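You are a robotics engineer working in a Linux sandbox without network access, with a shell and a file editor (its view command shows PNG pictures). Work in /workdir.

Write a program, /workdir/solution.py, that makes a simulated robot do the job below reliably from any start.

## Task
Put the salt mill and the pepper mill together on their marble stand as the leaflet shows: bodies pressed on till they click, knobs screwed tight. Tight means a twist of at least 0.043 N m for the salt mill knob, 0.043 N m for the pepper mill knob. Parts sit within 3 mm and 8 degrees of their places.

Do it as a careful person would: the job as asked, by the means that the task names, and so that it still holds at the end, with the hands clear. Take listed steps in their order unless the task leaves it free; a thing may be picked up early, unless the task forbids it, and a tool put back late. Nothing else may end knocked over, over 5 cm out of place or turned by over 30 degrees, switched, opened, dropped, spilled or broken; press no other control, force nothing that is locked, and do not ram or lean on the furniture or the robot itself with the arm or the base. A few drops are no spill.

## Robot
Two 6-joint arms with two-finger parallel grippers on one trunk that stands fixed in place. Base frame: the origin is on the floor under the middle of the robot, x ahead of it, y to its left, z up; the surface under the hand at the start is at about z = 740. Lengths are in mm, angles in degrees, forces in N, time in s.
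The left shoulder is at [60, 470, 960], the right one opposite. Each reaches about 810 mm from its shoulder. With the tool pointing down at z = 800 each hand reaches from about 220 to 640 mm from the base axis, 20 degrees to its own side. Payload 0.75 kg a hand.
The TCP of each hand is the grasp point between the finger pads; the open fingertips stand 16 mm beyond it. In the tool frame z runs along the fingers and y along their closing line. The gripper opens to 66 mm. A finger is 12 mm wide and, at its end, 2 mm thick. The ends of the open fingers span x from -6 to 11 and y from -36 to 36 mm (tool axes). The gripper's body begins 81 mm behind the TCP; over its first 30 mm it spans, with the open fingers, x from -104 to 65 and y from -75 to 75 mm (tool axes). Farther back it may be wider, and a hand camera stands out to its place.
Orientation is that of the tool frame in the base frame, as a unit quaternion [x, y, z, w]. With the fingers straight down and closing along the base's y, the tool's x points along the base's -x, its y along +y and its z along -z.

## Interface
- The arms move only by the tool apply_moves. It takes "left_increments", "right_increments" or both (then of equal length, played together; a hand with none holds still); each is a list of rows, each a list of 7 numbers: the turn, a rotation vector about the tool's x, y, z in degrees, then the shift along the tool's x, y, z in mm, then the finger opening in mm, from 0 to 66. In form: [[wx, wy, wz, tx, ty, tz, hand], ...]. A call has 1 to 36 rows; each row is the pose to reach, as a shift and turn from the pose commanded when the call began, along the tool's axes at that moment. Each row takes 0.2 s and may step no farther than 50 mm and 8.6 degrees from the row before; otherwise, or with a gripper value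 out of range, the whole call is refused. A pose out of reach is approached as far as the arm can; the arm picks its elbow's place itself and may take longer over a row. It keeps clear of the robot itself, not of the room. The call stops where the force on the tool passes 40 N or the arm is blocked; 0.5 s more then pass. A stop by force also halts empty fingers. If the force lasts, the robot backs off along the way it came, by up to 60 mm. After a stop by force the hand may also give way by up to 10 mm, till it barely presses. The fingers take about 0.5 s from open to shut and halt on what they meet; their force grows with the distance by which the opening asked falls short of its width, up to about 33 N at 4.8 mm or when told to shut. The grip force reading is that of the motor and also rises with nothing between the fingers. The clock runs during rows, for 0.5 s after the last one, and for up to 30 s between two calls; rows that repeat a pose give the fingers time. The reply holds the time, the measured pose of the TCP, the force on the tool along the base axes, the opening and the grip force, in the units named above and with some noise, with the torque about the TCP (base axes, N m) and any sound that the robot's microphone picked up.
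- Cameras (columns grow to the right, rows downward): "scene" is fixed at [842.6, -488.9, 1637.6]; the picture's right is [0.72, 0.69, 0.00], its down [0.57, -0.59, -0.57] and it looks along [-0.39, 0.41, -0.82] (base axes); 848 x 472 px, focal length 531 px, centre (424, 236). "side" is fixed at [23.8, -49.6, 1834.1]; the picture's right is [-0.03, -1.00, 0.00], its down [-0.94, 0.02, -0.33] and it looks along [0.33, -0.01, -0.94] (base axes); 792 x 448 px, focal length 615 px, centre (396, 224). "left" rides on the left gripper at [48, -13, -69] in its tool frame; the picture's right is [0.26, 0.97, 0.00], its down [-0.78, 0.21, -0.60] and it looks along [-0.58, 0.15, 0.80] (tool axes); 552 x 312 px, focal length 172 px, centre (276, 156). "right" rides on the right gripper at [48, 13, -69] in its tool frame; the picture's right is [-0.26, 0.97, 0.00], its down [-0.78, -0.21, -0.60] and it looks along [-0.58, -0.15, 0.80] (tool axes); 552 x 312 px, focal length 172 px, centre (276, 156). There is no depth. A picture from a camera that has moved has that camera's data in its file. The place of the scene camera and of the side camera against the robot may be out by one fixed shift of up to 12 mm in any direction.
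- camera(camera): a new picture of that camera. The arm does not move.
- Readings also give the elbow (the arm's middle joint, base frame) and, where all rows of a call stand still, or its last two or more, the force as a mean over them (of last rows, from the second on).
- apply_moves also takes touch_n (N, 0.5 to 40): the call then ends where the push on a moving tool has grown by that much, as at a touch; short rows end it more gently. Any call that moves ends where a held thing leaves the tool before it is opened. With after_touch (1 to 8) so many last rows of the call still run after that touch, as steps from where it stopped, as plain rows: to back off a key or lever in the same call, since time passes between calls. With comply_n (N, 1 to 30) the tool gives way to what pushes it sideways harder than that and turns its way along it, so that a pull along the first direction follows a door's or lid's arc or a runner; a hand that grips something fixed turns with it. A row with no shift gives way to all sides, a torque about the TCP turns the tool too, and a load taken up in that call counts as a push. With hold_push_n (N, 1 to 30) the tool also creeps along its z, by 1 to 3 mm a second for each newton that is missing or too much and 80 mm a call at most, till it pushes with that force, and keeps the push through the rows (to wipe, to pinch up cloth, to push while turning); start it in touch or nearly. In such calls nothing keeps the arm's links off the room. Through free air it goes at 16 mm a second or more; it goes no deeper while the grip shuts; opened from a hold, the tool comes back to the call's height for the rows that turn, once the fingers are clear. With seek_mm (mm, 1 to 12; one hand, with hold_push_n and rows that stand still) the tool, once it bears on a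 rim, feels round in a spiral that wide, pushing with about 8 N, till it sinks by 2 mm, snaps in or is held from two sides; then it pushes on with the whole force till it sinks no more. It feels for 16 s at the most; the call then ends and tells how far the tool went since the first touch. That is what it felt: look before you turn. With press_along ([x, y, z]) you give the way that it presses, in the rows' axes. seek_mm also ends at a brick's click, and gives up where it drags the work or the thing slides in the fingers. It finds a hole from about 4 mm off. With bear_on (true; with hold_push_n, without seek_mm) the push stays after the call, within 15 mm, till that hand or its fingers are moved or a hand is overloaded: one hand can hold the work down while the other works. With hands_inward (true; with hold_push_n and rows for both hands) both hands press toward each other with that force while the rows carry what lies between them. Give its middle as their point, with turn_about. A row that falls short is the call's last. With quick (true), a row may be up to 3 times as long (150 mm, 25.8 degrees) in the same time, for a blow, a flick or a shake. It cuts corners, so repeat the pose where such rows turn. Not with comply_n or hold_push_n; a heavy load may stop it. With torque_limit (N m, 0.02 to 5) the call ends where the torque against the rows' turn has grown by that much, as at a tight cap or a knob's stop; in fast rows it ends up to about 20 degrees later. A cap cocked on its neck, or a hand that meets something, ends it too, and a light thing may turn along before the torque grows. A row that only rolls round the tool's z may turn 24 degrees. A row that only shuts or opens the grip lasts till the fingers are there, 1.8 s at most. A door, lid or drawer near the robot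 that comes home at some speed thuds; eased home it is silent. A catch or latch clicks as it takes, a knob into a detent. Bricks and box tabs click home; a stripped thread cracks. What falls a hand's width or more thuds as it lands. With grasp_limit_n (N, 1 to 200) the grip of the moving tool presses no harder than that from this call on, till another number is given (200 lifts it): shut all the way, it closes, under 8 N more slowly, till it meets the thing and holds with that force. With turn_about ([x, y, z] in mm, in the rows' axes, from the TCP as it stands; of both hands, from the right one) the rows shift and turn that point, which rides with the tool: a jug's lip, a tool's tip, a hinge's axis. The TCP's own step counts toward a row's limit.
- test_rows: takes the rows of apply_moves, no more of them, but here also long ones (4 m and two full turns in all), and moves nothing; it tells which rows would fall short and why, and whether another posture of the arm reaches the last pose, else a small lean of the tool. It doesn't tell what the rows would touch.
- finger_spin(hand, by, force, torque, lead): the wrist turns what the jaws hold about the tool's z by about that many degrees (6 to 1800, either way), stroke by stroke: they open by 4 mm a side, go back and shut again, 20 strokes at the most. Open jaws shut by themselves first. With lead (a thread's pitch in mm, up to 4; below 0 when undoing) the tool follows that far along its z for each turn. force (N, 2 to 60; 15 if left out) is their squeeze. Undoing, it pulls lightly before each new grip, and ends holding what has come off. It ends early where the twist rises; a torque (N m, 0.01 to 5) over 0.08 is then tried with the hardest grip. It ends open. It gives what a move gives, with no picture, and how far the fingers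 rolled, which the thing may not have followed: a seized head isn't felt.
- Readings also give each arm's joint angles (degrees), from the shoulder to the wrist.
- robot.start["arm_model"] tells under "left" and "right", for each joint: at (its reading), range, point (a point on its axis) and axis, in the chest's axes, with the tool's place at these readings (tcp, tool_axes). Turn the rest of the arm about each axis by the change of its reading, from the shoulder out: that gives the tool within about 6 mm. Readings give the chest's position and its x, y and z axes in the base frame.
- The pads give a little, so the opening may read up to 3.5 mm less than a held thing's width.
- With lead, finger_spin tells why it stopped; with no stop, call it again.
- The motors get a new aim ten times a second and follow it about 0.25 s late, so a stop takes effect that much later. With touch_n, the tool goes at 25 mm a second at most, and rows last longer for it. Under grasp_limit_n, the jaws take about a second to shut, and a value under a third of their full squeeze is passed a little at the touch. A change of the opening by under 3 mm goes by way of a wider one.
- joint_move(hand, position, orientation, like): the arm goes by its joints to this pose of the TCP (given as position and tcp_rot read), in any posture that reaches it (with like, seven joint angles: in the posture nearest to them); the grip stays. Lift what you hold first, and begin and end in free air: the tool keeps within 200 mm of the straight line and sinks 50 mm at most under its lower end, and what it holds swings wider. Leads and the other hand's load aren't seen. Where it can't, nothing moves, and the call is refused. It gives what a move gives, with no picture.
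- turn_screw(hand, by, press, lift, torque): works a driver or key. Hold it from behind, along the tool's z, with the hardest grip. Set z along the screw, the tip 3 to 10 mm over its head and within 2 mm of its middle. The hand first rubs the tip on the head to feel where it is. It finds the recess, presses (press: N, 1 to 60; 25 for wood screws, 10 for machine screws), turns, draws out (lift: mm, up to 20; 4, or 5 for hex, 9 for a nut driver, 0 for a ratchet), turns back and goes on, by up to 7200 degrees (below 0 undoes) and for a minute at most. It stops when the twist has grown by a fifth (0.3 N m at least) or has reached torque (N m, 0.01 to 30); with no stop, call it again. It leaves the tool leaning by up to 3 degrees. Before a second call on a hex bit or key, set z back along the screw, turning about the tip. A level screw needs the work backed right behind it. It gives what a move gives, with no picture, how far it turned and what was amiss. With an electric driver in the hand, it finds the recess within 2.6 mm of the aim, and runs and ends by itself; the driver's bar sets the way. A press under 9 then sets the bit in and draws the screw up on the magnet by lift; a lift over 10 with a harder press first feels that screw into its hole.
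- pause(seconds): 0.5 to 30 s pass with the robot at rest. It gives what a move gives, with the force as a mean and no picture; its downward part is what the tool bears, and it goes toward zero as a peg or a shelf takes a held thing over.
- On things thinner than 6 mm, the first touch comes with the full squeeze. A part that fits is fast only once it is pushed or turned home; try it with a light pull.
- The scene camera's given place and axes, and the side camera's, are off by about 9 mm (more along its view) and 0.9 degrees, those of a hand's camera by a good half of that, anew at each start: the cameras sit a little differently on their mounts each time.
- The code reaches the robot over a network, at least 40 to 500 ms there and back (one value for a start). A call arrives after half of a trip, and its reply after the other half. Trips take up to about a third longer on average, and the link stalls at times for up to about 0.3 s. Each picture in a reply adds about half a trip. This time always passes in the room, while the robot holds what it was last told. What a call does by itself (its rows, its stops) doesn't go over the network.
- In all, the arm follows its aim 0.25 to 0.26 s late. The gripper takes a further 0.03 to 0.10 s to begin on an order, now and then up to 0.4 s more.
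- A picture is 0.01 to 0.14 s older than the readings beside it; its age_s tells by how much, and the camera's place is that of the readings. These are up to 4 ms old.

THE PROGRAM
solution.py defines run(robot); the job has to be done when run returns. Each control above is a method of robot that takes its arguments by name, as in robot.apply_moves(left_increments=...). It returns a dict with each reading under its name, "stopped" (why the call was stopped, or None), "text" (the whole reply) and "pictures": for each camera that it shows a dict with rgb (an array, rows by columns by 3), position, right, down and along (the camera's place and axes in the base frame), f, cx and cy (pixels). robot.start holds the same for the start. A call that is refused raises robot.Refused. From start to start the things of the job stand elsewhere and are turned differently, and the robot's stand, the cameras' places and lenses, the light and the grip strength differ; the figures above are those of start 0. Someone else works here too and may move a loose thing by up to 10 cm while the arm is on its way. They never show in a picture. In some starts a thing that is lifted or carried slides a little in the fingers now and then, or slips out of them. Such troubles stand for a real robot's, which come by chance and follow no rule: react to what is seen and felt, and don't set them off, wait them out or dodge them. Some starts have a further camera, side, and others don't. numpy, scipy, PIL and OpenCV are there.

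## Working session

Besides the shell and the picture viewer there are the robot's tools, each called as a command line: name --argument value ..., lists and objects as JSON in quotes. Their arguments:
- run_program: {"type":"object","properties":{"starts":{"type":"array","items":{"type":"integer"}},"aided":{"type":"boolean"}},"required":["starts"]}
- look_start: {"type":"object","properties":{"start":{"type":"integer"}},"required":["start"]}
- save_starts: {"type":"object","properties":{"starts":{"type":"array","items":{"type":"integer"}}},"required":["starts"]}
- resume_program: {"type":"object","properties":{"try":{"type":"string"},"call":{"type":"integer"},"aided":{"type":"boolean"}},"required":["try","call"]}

Start 0 reads:
time_s: 0.0
left_position: [350.3, 34.0, 993.1]
left_tcp_rot: [0.004, 1.0, 0.008, -0.004]
left_wrist_force: [0.5, -0.3, 0.2]
left_moment: [-0.01, 0.0, 0.01]
left_grip_width: 66.1
left_finger_force: 0.2
left_joint angles: [56.4, 37.3, 0.0, 47.0, 0.0, 96.9, 56.0]
left_elbow: [187.0, 279.1, 1163.0]
right_position: [412.4, -368.7, 1047.4]
right_tcp_rot: [-0.001, 1.0, -0.002, -0.006]
right_wrist_force: [0.4, -0.2, -1.1]
right_moment: [0.03, -0.03, -0.05]
right_grip_width: 66.1
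right_finger_force: 0.0
right_joint angles: [16.0, 2.0, 0.0, 90.1, 0.0, 88.7, 15.8]
right_elbow: [126.9, -451.2, 1258.0]
chest position: [-0.1, 0.0, 960.0]
chest axes: [[1.0, -0.0004, 0.0], [0.0004, 1.0, 0.0], [0.0, 0.0, 1.0]]
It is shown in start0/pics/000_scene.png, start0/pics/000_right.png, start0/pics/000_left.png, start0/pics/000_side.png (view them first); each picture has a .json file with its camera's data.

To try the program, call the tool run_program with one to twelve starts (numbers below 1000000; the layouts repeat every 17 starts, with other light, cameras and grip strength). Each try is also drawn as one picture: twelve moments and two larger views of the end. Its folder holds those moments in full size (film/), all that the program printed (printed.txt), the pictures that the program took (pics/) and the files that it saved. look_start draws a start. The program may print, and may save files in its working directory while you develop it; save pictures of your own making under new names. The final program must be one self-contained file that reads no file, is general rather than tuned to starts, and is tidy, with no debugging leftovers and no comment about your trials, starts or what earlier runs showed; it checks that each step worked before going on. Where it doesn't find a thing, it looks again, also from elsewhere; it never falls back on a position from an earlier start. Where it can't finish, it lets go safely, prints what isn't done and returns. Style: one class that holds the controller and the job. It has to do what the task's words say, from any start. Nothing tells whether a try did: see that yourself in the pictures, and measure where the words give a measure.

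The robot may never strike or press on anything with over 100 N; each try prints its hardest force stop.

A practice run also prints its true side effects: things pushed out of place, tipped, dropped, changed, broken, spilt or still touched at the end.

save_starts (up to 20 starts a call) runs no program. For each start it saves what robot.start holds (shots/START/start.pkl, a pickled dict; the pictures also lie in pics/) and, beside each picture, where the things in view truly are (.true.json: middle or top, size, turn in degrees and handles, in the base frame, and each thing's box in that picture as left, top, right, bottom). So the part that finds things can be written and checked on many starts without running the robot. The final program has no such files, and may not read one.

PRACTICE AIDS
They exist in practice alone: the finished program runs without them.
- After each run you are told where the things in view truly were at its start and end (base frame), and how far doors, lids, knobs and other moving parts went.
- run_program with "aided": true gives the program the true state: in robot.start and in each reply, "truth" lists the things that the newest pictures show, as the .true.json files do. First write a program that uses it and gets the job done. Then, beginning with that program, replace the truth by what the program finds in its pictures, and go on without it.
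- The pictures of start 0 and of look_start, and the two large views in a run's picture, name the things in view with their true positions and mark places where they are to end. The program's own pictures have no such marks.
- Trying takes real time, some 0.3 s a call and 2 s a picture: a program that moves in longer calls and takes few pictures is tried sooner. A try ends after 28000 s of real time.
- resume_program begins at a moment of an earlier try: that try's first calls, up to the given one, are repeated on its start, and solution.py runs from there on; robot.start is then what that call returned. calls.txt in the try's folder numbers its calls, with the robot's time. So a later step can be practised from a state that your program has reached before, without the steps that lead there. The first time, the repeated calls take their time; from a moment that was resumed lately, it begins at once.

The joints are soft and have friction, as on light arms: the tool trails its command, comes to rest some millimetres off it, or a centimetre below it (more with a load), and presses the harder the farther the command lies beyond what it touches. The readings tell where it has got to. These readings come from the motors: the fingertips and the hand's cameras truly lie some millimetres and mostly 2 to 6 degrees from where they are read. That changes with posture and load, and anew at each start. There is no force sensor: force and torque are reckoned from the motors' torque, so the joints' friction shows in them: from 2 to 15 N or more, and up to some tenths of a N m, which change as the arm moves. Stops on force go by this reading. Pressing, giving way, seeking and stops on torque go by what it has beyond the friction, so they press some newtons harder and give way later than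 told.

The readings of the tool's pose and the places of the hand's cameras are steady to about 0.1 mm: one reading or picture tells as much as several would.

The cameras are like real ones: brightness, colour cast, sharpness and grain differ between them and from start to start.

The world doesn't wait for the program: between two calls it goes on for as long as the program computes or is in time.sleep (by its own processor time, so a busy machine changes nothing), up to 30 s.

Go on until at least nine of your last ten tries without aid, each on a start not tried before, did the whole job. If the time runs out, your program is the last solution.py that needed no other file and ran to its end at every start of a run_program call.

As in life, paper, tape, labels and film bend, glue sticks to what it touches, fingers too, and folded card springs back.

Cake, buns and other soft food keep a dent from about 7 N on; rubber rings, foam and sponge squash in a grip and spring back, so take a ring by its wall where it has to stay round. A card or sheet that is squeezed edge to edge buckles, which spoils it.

```bash
cd /workdir; ls -laR . | head -50; cat start0/pics/*.json; nproc; python3 -V; free -g
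```

```text
.:
total 16
drwxr-xr-x  4 agent agent 4096 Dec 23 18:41 .
drwxr-xr-x 22 root  root  4096 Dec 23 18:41 ..
drwxr-xr-x  2 agent agent 4096 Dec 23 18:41 pics
drwxr-xr-x  3 agent agent 4096 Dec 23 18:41 start0

./pics:
total 8
drwxr-xr-x 2 agent agent 4096 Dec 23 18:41 .
drwxr-xr-x 4 agent agent 4096 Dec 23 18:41 ..

./start0:
total 12
drwxr-xr-x 3 agent agent 4096 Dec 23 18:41 .
drwxr-xr-x 4 agent agent 4096 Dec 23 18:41 ..
drwxr-xr-x 2 agent agent 4096 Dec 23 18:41 pics

./start0/pics:
total 1600
drwxr-xr-x 2 agent agent   4096 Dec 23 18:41 .
drwxr-xr-x 3 agent agent   4096 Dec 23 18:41 ..
-rw-r--r-- 1 agent agent    195 Jan  1  1970 000_left.json
-rw-r--r-- 1 agent agent 268432 Jan  1  1970 000_left.png
-rw-r--r-- 1 agent agent    197 Jan  1  1970 000_right.json
-rw-r--r-- 1 agent agent 259817 Jan  1  1970 000_right.png
-rw-r--r-- 1 agent agent    196 Jan  1  1970 000_scene.json
-rw-r--r-- 1 agent agent 546221 Jan  1  1970 000_scene.png
-rw-r--r-- 1 agent agent    196 Jan  1  1970 000_side.json
-rw-r--r-- 1 agent agent 530159 Jan  1  1970 000_side.png
{"position": [303.5, 21.1, 1062.1], "right": [-0.2476, 0.9687, 0.0189], "down": [0.7827, 0.1884, 0.5932], "along": [0.5711, 0.1618, -0.8047], "f": 172.5, "cx": 276.0, "cy": 156.0, "age_s": 0.115}{"position": [365.3, -356.6, 1117.5], "right": [0.2561, 0.9666, -0.0061], "down": [0.7827, -0.2037, 0.5881], "along": [0.5672, -0.1553, -0.8088], "f": 172.5, "cx": 276.0, "cy": 156.0, "age_s": 0.1}{"position": [842.6, -488.9, 1637.6], "right": [0.7226, 0.6913, 0.0], "down": [0.5678, -0.5936, -0.5703], "along": [-0.3942, 0.4121, -0.8214], "f": 530.9, "cx": 424.0, "cy": 236.0, "age_s": 0.113}{"position": [23.8, -49.6, 1834.1], "right": [-0.0253, -0.9997, 0.0], "down": [-0.9441, 0.0239, -0.3288], "along": [0.3287, -0.0083, -0.9444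], "f": 615.4, "cx": 396.0, "cy": 224.0, "age_s": 0.104}2
Python 3.13.15
               total        used        free      shared  buff/cache   available
Mem:               3           0           3           0           0           3
Swap:              0           0           0
```

View /workdir/start0/pics/000_scene.png

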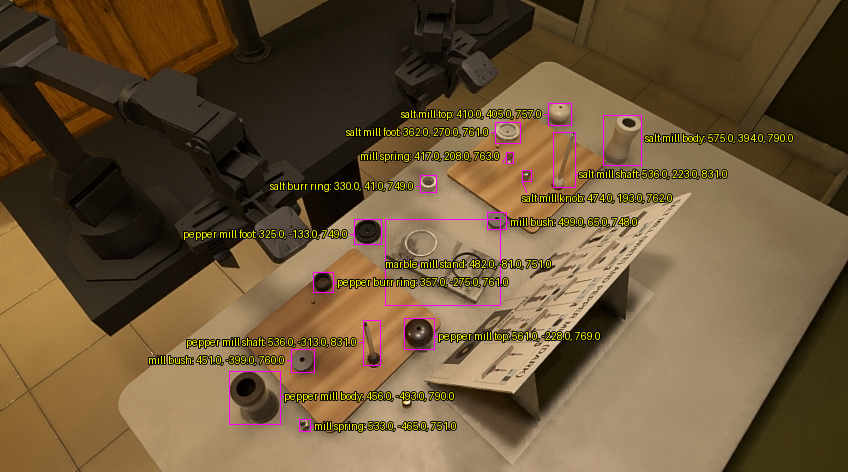

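View /workdir/start0/pics/000_side.png

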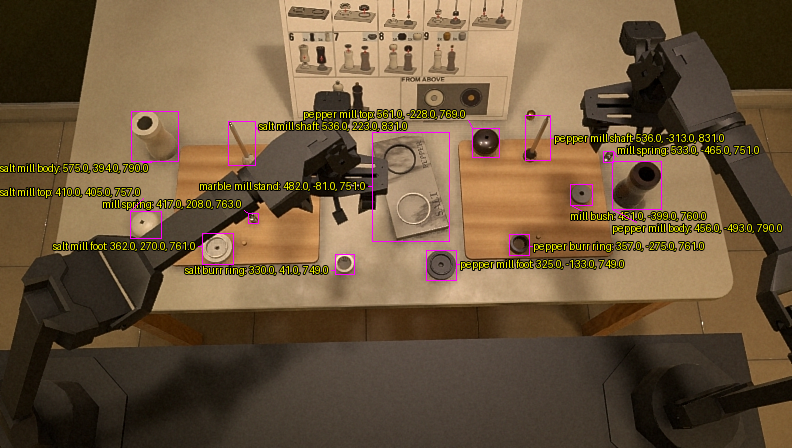

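View /workdir/start0/pics/000_left.png

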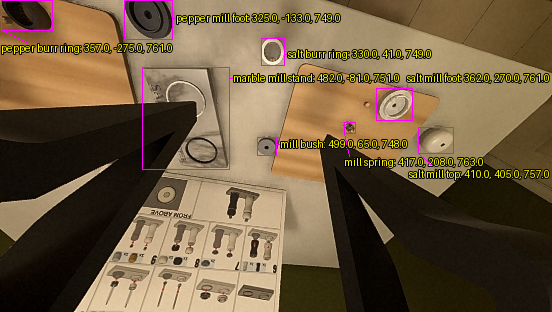

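View /workdir/start0/pics/000_right.png

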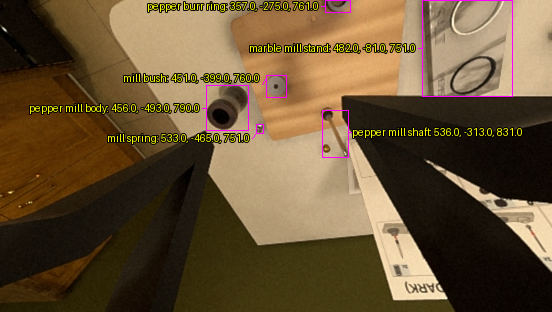

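save_starts --starts '[0,1,2,3,4,5,6,7,8,9,10,11,12,13,14,15,16]'

```text
shots/0: start.pkl, pics/000_scene.true.json, pics/000_right.true.json, pics/000_left.true.json, pics/000_side.true.json
shots/1: start.pkl, pics/000_scene.true.json, pics/000_right.true.json, pics/000_left.true.json, pics/000_side.true.json
shots/2: start.pkl, pics/000_scene.true.json, pics/000_right.true.json, pics/000_left.true.json, pics/000_side.true.json
shots/3: start.pkl, pics/000_scene.true.json, pics/000_right.true.json, pics/000_left.true.json, pics/000_side.true.json
shots/4: start.pkl, pics/000_scene.true.json, pics/000_right.true.json, pics/000_left.true.json, pics/000_side.true.json
shots/5: start.pkl, pics/000_scene.true.json, pics/000_right.true.json, pics/000_left.true.json, pics/000_side.true.json
shots/6: start.pkl, pics/000_scene.true.json, pics/000_right.true.json, pics/000_left.true.json, pics/000_side.true.json
shots/7: start.pkl, pics/000_scene.true.json, pics/000_right.true.json, pics/000_left.true.json, pics/000_side.true.json
shots/8: start.pkl, pics/000_scene.true.json, pics/000_right.true.json, pics/000_left.true.json, pics/000_side.true.json
shots/9: start.pkl, pics/000_scene.true.json, pics/000_right.true.json, pics/000_left.true.json, pics/000_side.true.json
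shots/10: start.pkl, pics/000_scene.true.json, pics/000_right.true.json, pics/000_left.true.json, pics/000_side.true.json
shots/11: start.pkl, pics/000_scene.true.json, pics/000_right.true.json, pics/000_left.true.json, pics/000_side.true.json
shots/12: start.pkl, pics/000_scene.true.json, pics/000_right.true.json, pics/000_left.true.json, pics/000_side.true.json
shots/13: start.pkl, pics/000_scene.true.json, pics/000_right.true.json, pics/000_left.true.json, pics/000_side.true.json
shots/14: start.pkl, pics/000_scene.true.json, pics/000_right.true.json, pics/000_left.true.json, pics/000_side.true.json
shots/15: start.pkl, pics/000_scene.true.json, pics/000_right.true.json, pics/000_left.true.json, pics/000_side.true.json
shots/16: start.pkl, pics/000_scene.true.json, pics/000_right.true.json, pics/000_left.true.json, pics/000_side.true.json
```

```bash
cd /workdir; ls shots/0 shots/0/pics; cat shots/0/pics/000_scene.true.json; python3 -c "
import pickle
d=pickle.load(open('shots/0/start.pkl','rb'))
for k,v in d.items():
    if k=='pictures':
        for c,p in v.items(): print(c,{a:(b.shape if a=='rgb' else b) for a,b in p.items()})
    else: print(k,':',v)
"; pip list 2>/dev/null
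```

```text
shots/0:
pics
start.pkl

shots/0/pics:
000_left.json
000_left.png
000_left.true.json
000_right.json
000_right.png
000_right.true.json
000_scene.json
000_scene.png
000_scene.true.json
000_side.json
000_side.png
000_side.true.json
{"time_s": 0.0, "things": [{"name": "marble mill stand", "centre": [482.0, -81.0, 751.0], "size": [200.0, 100.0, 23.0], "yaw": 13.0, "tilt": 0, "foot_top_z": [740.0, 763.0], "box": [385, 219, 500, 305]}, {"name": "salt mill foot", "centre": [362.0, 270.0, 761.0], "size": [54.0, 54.0, 18.0], "yaw": 146.0, "tilt": 0, "foot_top_z": [752.0, 770.0], "box": [495, 122, 520, 143]}, {"name": "salt mill shaft", "centre": [536.0, 223.0, 831.0], "size": [23.0, 23.0, 155.0], "yaw": -90.0, "tilt": 0, "foot_top_z": [754.0, 909.0], "box": [553, 132, 575, 187]}, {"name": "salt burr ring", "centre": [330.0, 41.0, 749.0], "size": [34.0, 34.0, 18.0], "yaw": 53.0, "tilt": 0, "foot_top_z": [740.0, 758.0], "box": [420, 175, 436, 192]}, {"name": "mill spring", "centre": [417.0, 208.0, 763.0], "size": [12.0, 12.0, 22.0], "yaw": -153.0, "tilt": 0, "foot_top_z": [752.0, 774.0], "box": [506, 152, 513, 163]}, {"name": "mill bush", "centre": [499.0, 65.0, 748.0], "size": [38.0, 38.0, 16.0], "yaw": -45.0, "tilt": 0, "foot_top_z": [740.0, 756.0], "box": [487, 212, 506, 229]}, {"name": "salt mill top", "centre": [410.0, 405.0, 757.0], "size": [52.0, 52.0, 34.0], "yaw": -112.0, "tilt": 0, "foot_top_z": [740.0, 774.0], "box": [548, 103, 571, 125]}, {"name": "pepper mill foot", "centre": [325.0, -133.0, 749.0], "size": [54.0, 54.0, 18.0], "yaw": -13.0, "tilt": 0, "foot_top_z": [740.0, 758.0], "box": [354, 219, 381, 244]}, {"name": "pepper mill shaft", "centre": [536.0, -313.0, 831.0], "size": [23.0, 23.0, 155.0], "yaw": -90.0, "tilt": 0, "foot_top_z": [754.0, 909.0], "box":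 [363, 320, 380, 365]}, {"name": "pepper burr ring", "centre": [357.0, -275.0, 761.0], "size": [34.0, 34.0, 18.0], "yaw": 36.0, "tilt": 0, "foot_top_z": [752.0, 770.0], "box": [313, 272, 333, 292]}, {"name": "mill spring", "centre": [533.0, -465.0, 751.0], "size": [12.0, 12.0, 22.0], "yaw": -47.0, "tilt": 0, "foot_top_z": [740.0, 762.0], "box": [299, 419, 310, 431]}, {"name": "mill bush", "centre": [451.0, -399.0, 760.0], "size": [38.0, 38.0, 16.0], "yaw": 152.0, "tilt": 0, "foot_top_z": [752.0, 768.0], "box": [291, 349, 314, 372]}, {"name": "pepper mill top", "centre": [561.0, -228.0, 769.0], "size": [52.0, 52.0, 34.0], "yaw": -18.0, "tilt": 0, "foot_top_z": [752.0, 786.0], "box": [404, 318, 434, 349]}, {"name": "salt mill body", "centre": [575.0, 394.0, 790.0], "size": [54.0, 54.0, 100.0], "yaw": -20.0, "tilt": 0, "foot_top_z": [740.0, 840.0], "box": [603, 115, 641, 165]}, {"name": "salt mill knob", "centre": [474.0, 193.0, 762.0], "size": [17.0, 17.0, 19.0], "yaw": 158.0, "tilt": 0, "foot_top_z": [752.0, 771.0], "box": [522, 170, 531, 181]}, {"name": "pepper mill body", "centre": [456.0, -493.0, 790.0], "size": [54.0, 54.0, 100.0], "yaw": -56.0, "tilt": 0, "foot_top_z": [740.0, 840.0], "box": [229, 371, 280, 424]}]}stopped : None
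text : time_s: 0.0
left_position: [350.3, 34.0, 993.1]
left_tcp_rot: [0.004, 1.0, 0.008, -0.004]
left_wrist_force: [0.5, -0.3, 0.2]
left_moment: [-0.01, 0.0, 0.01]
left_grip_width: 66.1
left_finger_force: 0.2
left_joint angles: [56.4, 37.3, 0.0, 47.0, 0.0, 96.9, 56.0]
left_elbow: [187.0, 279.1, 1163.0]
right_position: [412.4, -368.7, 1047.4]
right_tcp_rot: [-0.001, 1.0, -0.002, -0.006]
right_wrist_force: [0.4, -0.2, -1.1]
right_moment: [0.03, -0.03, -0.05]
right_grip_width: 66.1
right_finger_force: 0.0
right_joint angles: [16.0, 2.0, 0.0, 90.1, 0.0, 88.7, 15.8]
right_elbow: [126.9, -451.2, 1258.0]
chest position: [-0.1, 0.0, 960.0]
chest axes: [[1.0, -0.0004, 0.0], [0.0004, 1.0, 0.0], [0.0, 0.0, 1.0]]
time_s : 0.0
left_position : [350.3, 34.0, 993.1]
left_tcp_rot : [0.004, 1.0, 0.008, -0.004]
left_wrist_force : [0.5, -0.3, 0.2]
left_moment : [-0.01, 0.0, 0.01]
left_grip_width : 66.1
left_finger_force : 0.2
left_joint angles : [56.4, 37.3, 0.0, 47.0, 0.0, 96.9, 56.0]
left_elbow : [187.0, 279.1, 1163.0]
right_position : [412.4, -368.7, 1047.4]
right_tcp_rot : [-0.001, 1.0, -0.002, -0.006]
right_wrist_force : [0.4, -0.2, -1.1]
right_moment : [0.03, -0.03, -0.05]
right_grip_width : 66.1
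right_finger_force : 0.0
right_joint angles : [16.0, 2.0, 0.0, 90.1, 0.0, 88.7, 15.8]
right_elbow : [126.9, -451.2, 1258.0]
chest position : [-0.1, 0.0, 960.0]
chest axes : [[1.0, -0.0004, 0.0], [0.0004, 1.0, 0.0], [0.0, 0.0, 1.0]]
scene {'position': array([ 842.6, -488.9, 1637.6]), 'right': array([0.7226, 0.6913, 0.    ]), 'down': array([ 0.5678, -0.5936, -0.5703]), 'along': array([-0.3942,  0.4121, -0.8214]), 'f': 530.9, 'cx': 424.0, 'cy': 236.0, 'age_s': 0.113, 'rgb': (472, 848, 3)}
right {'position': array([ 365.3, -356.6, 1117.5]), 'right': array([ 0.2561,  0.9666, -0.0061]), 'down': array([ 0.7827, -0.2037,  0.5881]), 'along': array([ 0.5672, -0.1553, -0.8088]), 'f': 172.5, 'cx': 276.0, 'cy': 156.0, 'age_s': 0.1, 'rgb': (312, 552, 3)}
left {'position': array([ 303.5,   21.1, 1062.1]), 'right': array([-0.2476,  0.9687,  0.0189]), 'down': array([0.7827, 0.1884, 0.5932]), 'along': array([ 0.5711,  0.1618, -0.8047]), 'f': 172.5, 'cx': 276.0, 'cy': 156.0, 'age_s': 0.115, 'rgb': (312, 552, 3)}
side {'position': array([  23.8,  -49.6, 1834.1]), 'right': array([-0.0253, -0.9997,  0.    ]), 'down': array([-0.9441,  0.0239, -0.3288]), 'along': array([ 0.3287, -0.0083, -0.9444]), 'f': 615.4, 'cx': 396.0, 'cy': 224.0, 'age_s': 0.104, 'rgb': (448, 792, 3)}
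arm_model : {'left': {'at': [56.35, 37.26, 0.0, 46.98, -0.03, 96.87, 55.96], 'range': [[-175.0, 175.0], [-104.0, 70.0], [0.0, 0.0], [2.0, 178.0], [-175.0, 175.0], [-105.0, 126.0], [-175.0, 175.0]], 'point': [[60.0, 470.0, -48.0], [60.0, 470.0, 0.0], [60.0, 470.0, 0.0], [186.9, 279.3, 202.7], [297.2, 113.7, 222.8], [352.3, 30.9, 232.8], [351.2, 32.6, 128.1]], 'axis': [[0.0, 0.0, -1.0], [0.8324, 0.5541, 0.0], [0.0, 0.0, 0.0], [0.8324, 0.5541, 0.0], [-0.5513, 0.8282, -0.1004], [0.8324, 0.5542, 0.0006], [0.0103, -0.0165, 0.9998]], 'slides': [False, False, False, False, False, False, False], 'tcp': [350.3, 34.2, 33.1], 'tool_axes': [[-0.9999, 0.006, 0.0096], [0.0061, 0.9998, 0.0164], [-0.0095, 0.0164, -0.9998]]}, 'right': {'at': [16.04, 1.97, 0.0, 90.1, 0.03, 88.74, 15.84], 'range': [[-175.0, 175.0], [-104.0, 70.0], [0.0, 0.0], [2.0, 178.0], [-175.0, 175.0], [-105.0, 126.0], [-175.0, 175.0]], 'point': [[60.0, -470.0, -48.1], [60.0, -470.0, 0.0], [60.0, -470.0, 0.0], [127.1, -450.7, 297.8], [319.2, -395.5, 290.5], [415.3, -367.9, 286.9], [413.8, -368.2, 182.2]], 'axis': [[0.0, 0.0, 1.0], [-0.2763, 0.9611, 0.0], [0.0, 0.0, 0.0], [-0.2763, 0.9611, 0.0], [0.9605, 0.2761, -0.0362], [-0.2762, 0.9611, 0.0005], [-0.0138, -0.0034, -0.9999]], 'slides': [False, False, False, False, False, False, False], 'tcp': [412.6, -368.6, 87.2], 'tool_axes': [[-0.9999, -0.0026, 0.013], [-0.0026, 1.0, -0.0034], [-0.013, -0.0034, -0.9999]]}}
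```

```bash
cd /workdir; mkdir -p v; python3 -c "
import pickle,cv2,numpy as np
for s in range(17):
    d=pickle.load(open(f'shots/{s}/start.pkl','rb'))
    print(s,d['left_position'],d['right_position'],d['chest position'])
    for c,p in d['pictures'].items(): print('   ',c,p['rgb'].shape,p['f'],p['position'],p['along'])
d=pickle.load(open('shots/0/start.pkl','rb'))
for c in ['scene','side']:
    im=d['pictures'][c]['rgb'][:,:,::-1]
    cv2.imwrite(f'v/s0_{c}.png',cv2.resize(im,None,fx=2.2,fy=2.2,interpolation=cv2.INTER_CUBIC))
"; python3 -c "
import numpy,scipy,PIL,cv2;print(numpy.__version__,scipy.__version__,PIL.__version__,cv2.__version__)
import importlib
for m in ['matplotlib','sklearn','torch','numba','skimage','mujoco','jax']:
    try: importlib.import_module(m);print(m,'ok')
    except Exception as e: print(m,'no')
"; which gcc g++ cc clang
```

```text
0 [350.3, 34.0, 993.1] [412.4, -368.7, 1047.4] [-0.1, 0.0, 960.0]
    scene (472, 848, 3) 530.9 [ 842.6 -488.9 1637.6] [-0.3942  0.4121 -0.8214]
    right (312, 552, 3) 172.5 [ 365.3 -356.6 1117.5] [ 0.5672 -0.1553 -0.8088]
    left (312, 552, 3) 172.5 [ 303.5   21.1 1062.1] [ 0.5711  0.1618 -0.8047]
    side (448, 792, 3) 615.4 [  23.8  -49.6 1834.1] [ 0.3287 -0.0083 -0.9444]
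1 [331.3, 121.8, 1011.4] [348.9, -229.7, 1057.9] [-0.1, 0.2, 960.0]
    scene (472, 848, 3) 433.2 [ 777.4 -402.8 1671.3] [-0.3754  0.3625 -0.8531]
    right (312, 552, 3) 172.5 [ 301.7 -217.1 1127.9] [ 0.5684 -0.1622 -0.8067]
    left (312, 552, 3) 172.5 [ 284.3  109.  1080.5] [ 0.5703  0.1587 -0.806 ]
    side (448, 792, 3) 615.4 [  20.6  128.1 1807.4] [ 0.3861 -0.0856 -0.9185]
2 [286.1, 32.6, 1040.4] [355.9, -218.8, 1065.7] [-0.3, -0.1, 959.9]
    scene (472, 848, 3) 504.8 [ 877.  -422.1 1575.3] [-0.5067  0.2955 -0.8099]
    right (312, 552, 3) 172.5 [ 309.2 -205.1 1135.8] [ 0.5695 -0.1599 -0.8064]
    left (312, 552, 3) 172.5 [ 238.3   18.9 1109.4] [ 0.5719  0.1625 -0.8041]
    side (448, 792, 3) 466.3 [  84.8  190.4 1754.2] [ 0.1985 -0.2404 -0.9502]
3 [335.9, 106.0, 1008.4] [364.7, -298.8, 986.4] [-0.0, -0.0, 960.0]
    scene (472, 848, 3) 521.3 [ 837.7 -755.6 1397.9] [-0.4465  0.6177 -0.6474]
    right (312, 552, 3) 172.5 [ 316.8 -285.6 1056.5] [ 0.5707 -0.157  -0.806 ]
    left (312, 552, 3) 172.5 [ 289.3   92.1 1077.6] [ 0.5702  0.1609 -0.8057]
    side (448, 792, 3) 615.4 [ 115.6   49.6 1873.2] [ 0.2822 -0.0476 -0.9582]
4 [327.3, 133.2, 1040.1] [276.4, -81.9, 1046.7] [-0.1, 0.0, 960.0]
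    scene (472, 848, 3) 579.6 [ 840.5 -576.6 1473.3] [-0.5009  0.5402 -0.6762]
    right (312, 552, 3) 172.5 [ 229.3  -67.6 1116.7] [ 0.5721 -0.1626 -0.8038]
    left (312, 552, 3) 172.5 [ 279.6  119.3 1109.1] [ 0.5694  0.1595 -0.8064]
    side (448, 792, 3) 615.4 [-5.1000e+01  2.1000e+00  2.1428e+03] [ 0.3358  0.0076 -0.9419]
5 [367.2, 198.3, 1025.5] [269.7, -102.5, 1060.7] [0.1, 0.1, 959.9]
    scene (472, 848, 3) 546.0 [ 125.4 -673.3 1446. ] [ 0.3536  0.6486 -0.674 ]
    right (312, 552, 3) 172.5 [ 222.   -88.9 1130.7] [ 0.5714 -0.1621 -0.8044]
    left (312, 552, 3) 172.5 [ 318.   184.2 1093.2] [ 0.5684  0.157  -0.8076]
    side (448, 792, 3) 550.6 [ 457.7   58.7 1863.5] [-0.0891  0.0172 -0.9959]
6 [278.2, 76.4, 1075.9] [263.4, -119.6, 1066.3] [0.0, -0.0, 960.0]
    scene (472, 848, 3) 506.0 [ 803.2 -355.6 1673.3] [-0.4902  0.2895 -0.8221]
    right (312, 552, 3) 172.5 [ 216.3 -105.5 1136.3] [ 0.5723 -0.1607 -0.8041]
    left (312, 552, 3) 172.5 [ 230.6   63.1 1144.8] [ 0.5709  0.1593 -0.8053]
    side (448, 792, 3) 578.2 [ -17.3  681.9 1952. ] [ 0.2633 -0.4897 -0.8312]
7 [379.2, 172.7, 991.4] [325.2, -135.4, 1008.7] [-0.1, 0.0, 959.9]
    scene (472, 848, 3) 521.4 [ 872.5 -533.8 1460.9] [-0.5267  0.5318 -0.6632]
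    right (312, 552, 3) 172.5 [ 278.3 -122.8 1078.8] [ 0.5689 -0.1611 -0.8065]
    left (312, 552, 3) 172.5 [ 332.6  159.9 1060.7] [ 0.5663  0.1595 -0.8086]
    side (448, 792, 3) 615.4 [ -70.4   45.6 2151.2] [ 0.3236  0.0048 -0.9462]
8 [353.0, 224.1, 1058.5] [334.3, -111.7, 1025.6] [0.0, -0.2, 959.9]
    scene (472, 848, 3) 577.7 [-175.6 -447.4 1416.5] [ 0.6081  0.4944 -0.6211]
    right (312, 552, 3) 172.5 [ 286.7  -98.  1095.8] [ 0.5682 -0.1609 -0.807 ]
    left (312, 552, 3) 172.5 [ 305.7  210.4 1128.1] [ 0.5687  0.1594 -0.8069]
    side (448, 792, 3) 615.4 [ 746.2   86.4 1787.2] [-0.3676  0.0186 -0.9298]
9 [379.0, 174.2, 998.8] [335.3, -108.0, 1009.3] [-0.0, -0.1, 959.8]
    scene (472, 848, 3) 648.4 [  512.5 -1089.5  1594.8] [-0.1612  0.7974 -0.5816]
    right (312, 552, 3) 172.5 [ 288.8  -94.7 1079.4] [ 0.5695 -0.1606 -0.8061]
    left (312, 552, 3) 172.5 [ 331.3  161.5 1068. ] [ 0.5685  0.1607 -0.8068]
    side (448, 792, 3) 615.4 [ 146.9  894.6 1244.9] [ 0.326  -0.8217 -0.4674]
10 [347.1, 60.6, 1003.7] [333.2, -251.8, 1027.6] [-0.0, -0.3, 959.9]
    scene (472, 848, 3) 488.4 [ 659.8  712.  1447.9] [-0.2613 -0.6874 -0.6777]
    right (312, 552, 3) 172.5 [ 285.6 -238.  1097.7] [ 0.5701 -0.1569 -0.8065]
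    left (312, 552, 3) 172.5 [ 299.8   46.3 1072.8] [ 0.5711  0.1626 -0.8046]
    side (448, 792, 3) 615.4 [ 134.9  -36.4 1861.9] [ 0.2573 -0.0259 -0.966 ]
11 [333.0, 116.7, 981.9] [355.4, -219.2, 1064.4] [-0.1, -0.2, 960.0]
    scene (472, 848, 3) 434.2 [ 635.9  628.9 1555.8] [-0.3388 -0.555  -0.7598]
    right (312, 552, 3) 172.5 [ 308.9 -206.1 1134.6] [ 0.5675 -0.1604 -0.8076]
    left (312, 552, 3) 172.5 [ 285.4  104.  1051.1] [ 0.5708  0.1595 -0.8055]
    side (448, 792, 3) 589.4 [ -21.7   10.3 1778.9] [ 0.3216 -0.0417 -0.9459]
12 [338.6, 99.2, 1003.0] [433.1, -279.1, 1011.6] [-0.0, 0.0, 960.0]
    scene (472, 848, 3) 648.4 [-186.6 -605.2 1462.3] [ 0.596   0.5113 -0.6191]
    right (312, 552, 3) 172.5 [ 385.8 -265.9 1081.4] [ 0.5669 -0.1568 -0.8088]
    left (312, 552, 3) 172.5 [ 291.5   85.5 1072.1] [ 0.5718  0.1624 -0.8042]
    side (448, 792, 3) 603.8 [  59.3  192.6 1795.7] [ 0.282  -0.2526 -0.9256]
13 [383.0, 629.4, 942.4] [390.2, -393.8, 1041.6] [-0.3, 0.1, 960.2]
    scene (472, 848, 3) 609.6 [ -48.6  482.  1739.7] [ 0.3777 -0.4552 -0.8063]
    right (312, 552, 3) 172.5 [ 343.3 -381.4 1111.6] [ 0.5671 -0.1548 -0.809 ]
    left (312, 552, 3) 172.5 [ 337.2  617.9 1012.8] [ 0.5553  0.1423 -0.8193]
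    side (448, 792, 3) 615.4 [ 160.9  -67.6 1914.5] [ 0.2047 -0.0228 -0.9786]
14 [416.1, 235.1, 1009.6] [273.9, -90.6, 1080.2] [-0.0, 0.0, 960.0]
    scene (472, 848, 3) 626.3 [ 149.7 -641.6 1365.7] [ 0.3213  0.7541 -0.5728]
    right (312, 552, 3) 172.5 [ 226.3  -76.5 1150. ] [ 0.5715 -0.16   -0.8048]
    left (312, 552, 3) 172.5 [ 369.2  221.1 1078.9] [ 0.5672  0.1587 -0.8081]
    side (448, 792, 3) 615.4 [ 165.4  127.5 1818.1] [ 2.683e-01 -2.000e-04 -9.633e-01]
15 [339.5, 95.0, 999.8] [321.5, -266.9, 1083.4] [0.1, 0.2, 960.1]
    scene (472, 848, 3) 492.0 [ 780.3  497.1 1621.5] [-0.4018 -0.4466 -0.7994]
    right (312, 552, 3) 172.5 [ 274.5 -253.1 1153.7] [ 0.5661 -0.1564 -0.8094]
    left (312, 552, 3) 172.5 [ 292.3   81.  1068.8] [ 0.5681  0.1615 -0.807 ]
    side (448, 792, 3) 537.7 [ 120.7  131.  1846.3] [ 0.2882 -0.1805 -0.9404]
16 [338.3, 99.6, 976.6] [374.8, -181.8, 980.5] [0.0, -0.1, 960.1]
    scene (472, 848, 3) 648.4 [ 738.   985.1 1688.7] [-0.2137 -0.7257 -0.654 ]
    right (312, 552, 3) 172.5 [ 328.4 -168.4 1050.4] [ 0.5705 -0.1592 -0.8057]
    left (312, 552, 3) 172.5 [ 290.4   86.1 1046.1] [ 0.5708  0.1614 -0.8051]
    side (448, 792, 3) 615.4 [ 192.8 -121.2 1806.9] [ 0.2787  0.0547 -0.9588]
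2.3.5 1.16.1 12.3.0 4.12.0
matplotlib no
sklearn no
torch no
numba no
skimage no
mujoco ok
jax nowhich: no gcc in (/usr/local/sbin:/usr/local/bin:/usr/sbin:/usr/bin:/sbin:/bin)
which: no g++ in (/usr/local/sbin:/usr/local/bin:/usr/sbin:/usr/bin:/sbin:/bin)
which: no cc in (/usr/local/sbin:/usr/local/bin:/usr/sbin:/usr/bin:/sbin:/bin)
which: no clang in (/usr/local/sbin:/usr/local/bin:/usr/sbin:/usr/bin:/sbin:/bin)
```

View /workdir/v/s0_scene.png

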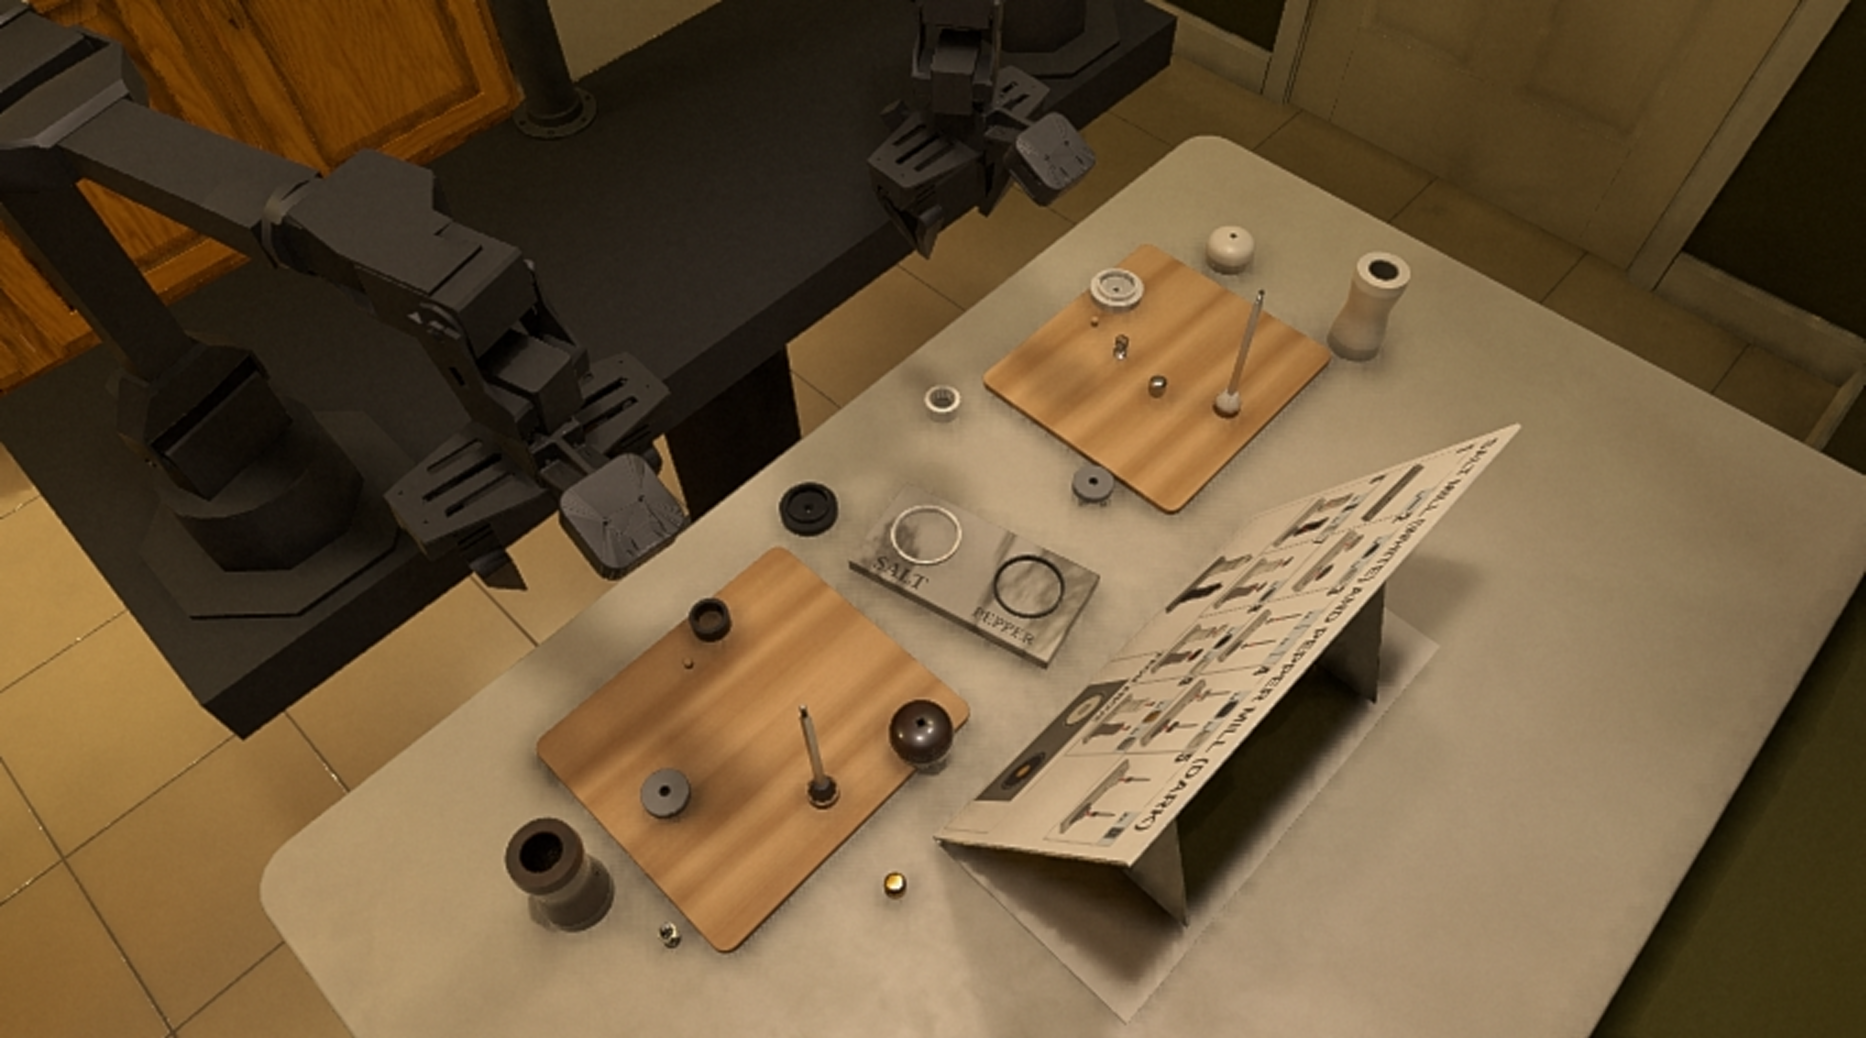

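View /workdir/v/s0_side.png

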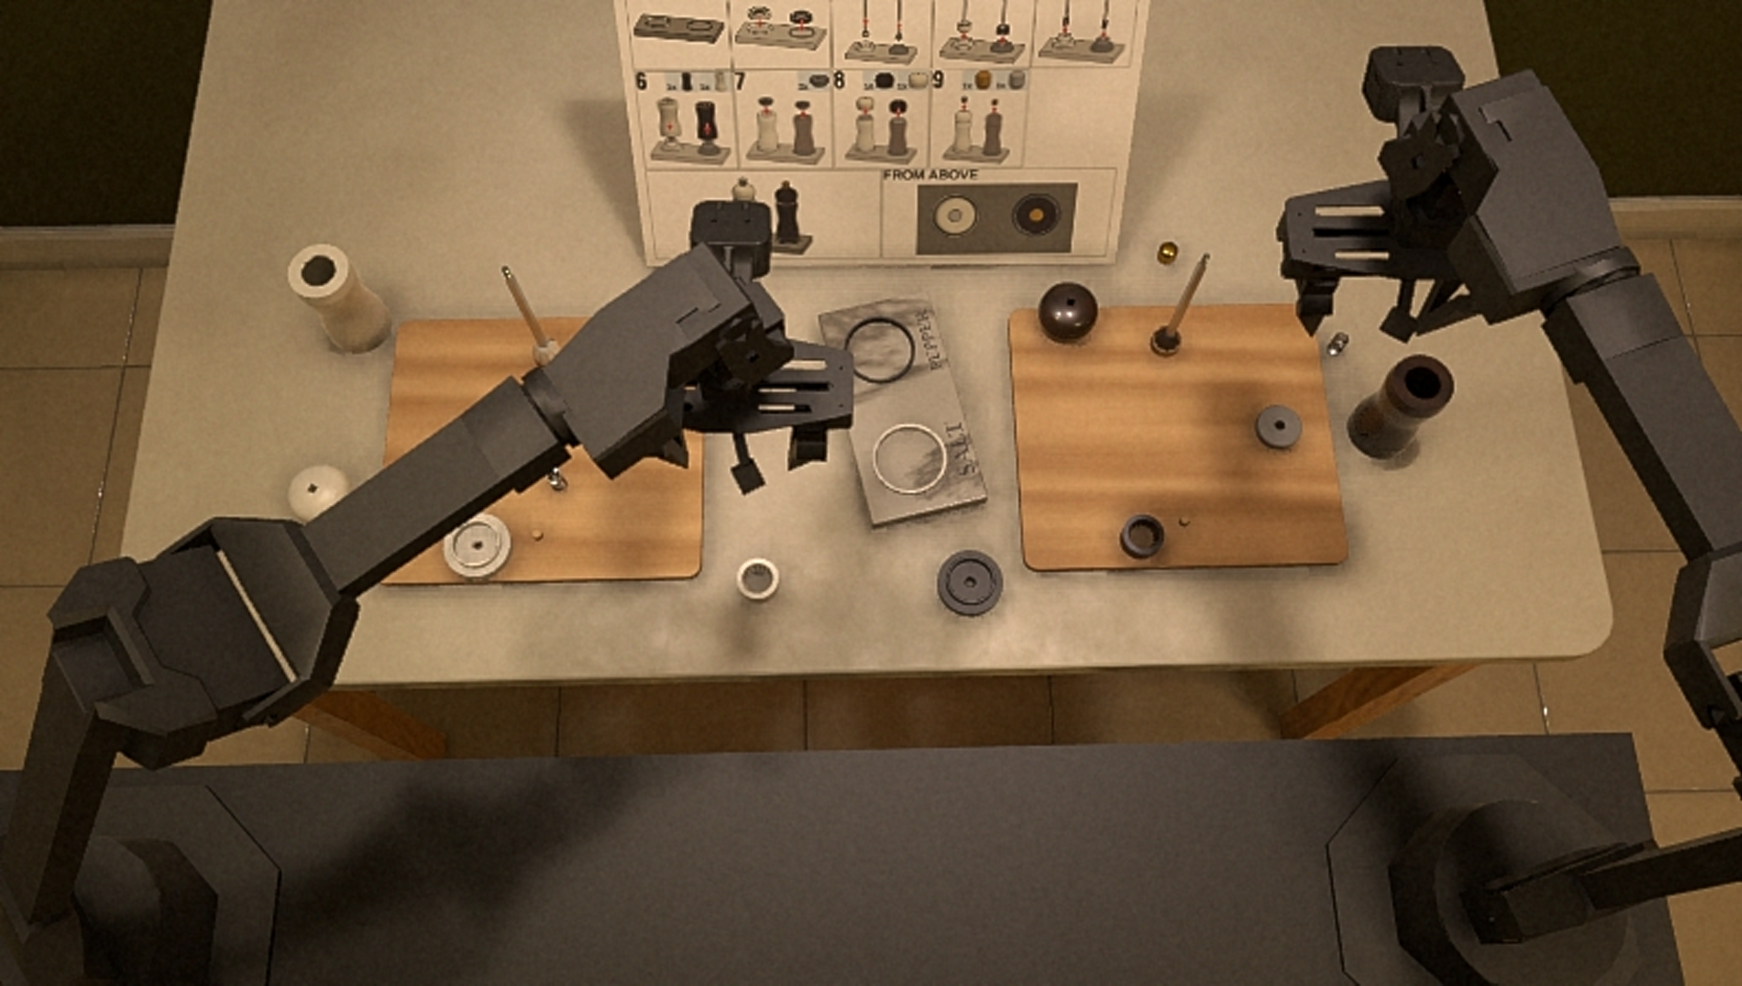

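```bash
cd /workdir; python3 -c "
import pickle,cv2,numpy as np
for k,c in enumerate(['side','scene']):
  ims=[]
  for s in range(17):
    d=pickle.load(open(f'shots/{s}/start.pkl','rb'))
    im=d['pictures'][c]['rgb'][:,:,::-1].copy()
    cv2.putText(im,str(s),(10,30),0,1,(0,255,0),2)
    ims.append(im)
  ims.append(ims[0]*0)
  for j in range(3):
    g=np.vstack([np.hstack(ims[j*6+i*2:j*6+i*2+2]) for i in range(3)])
    cv2.imwrite(f'v/all_{c}{j}.png',g)
"
```

```text
(no output)
```

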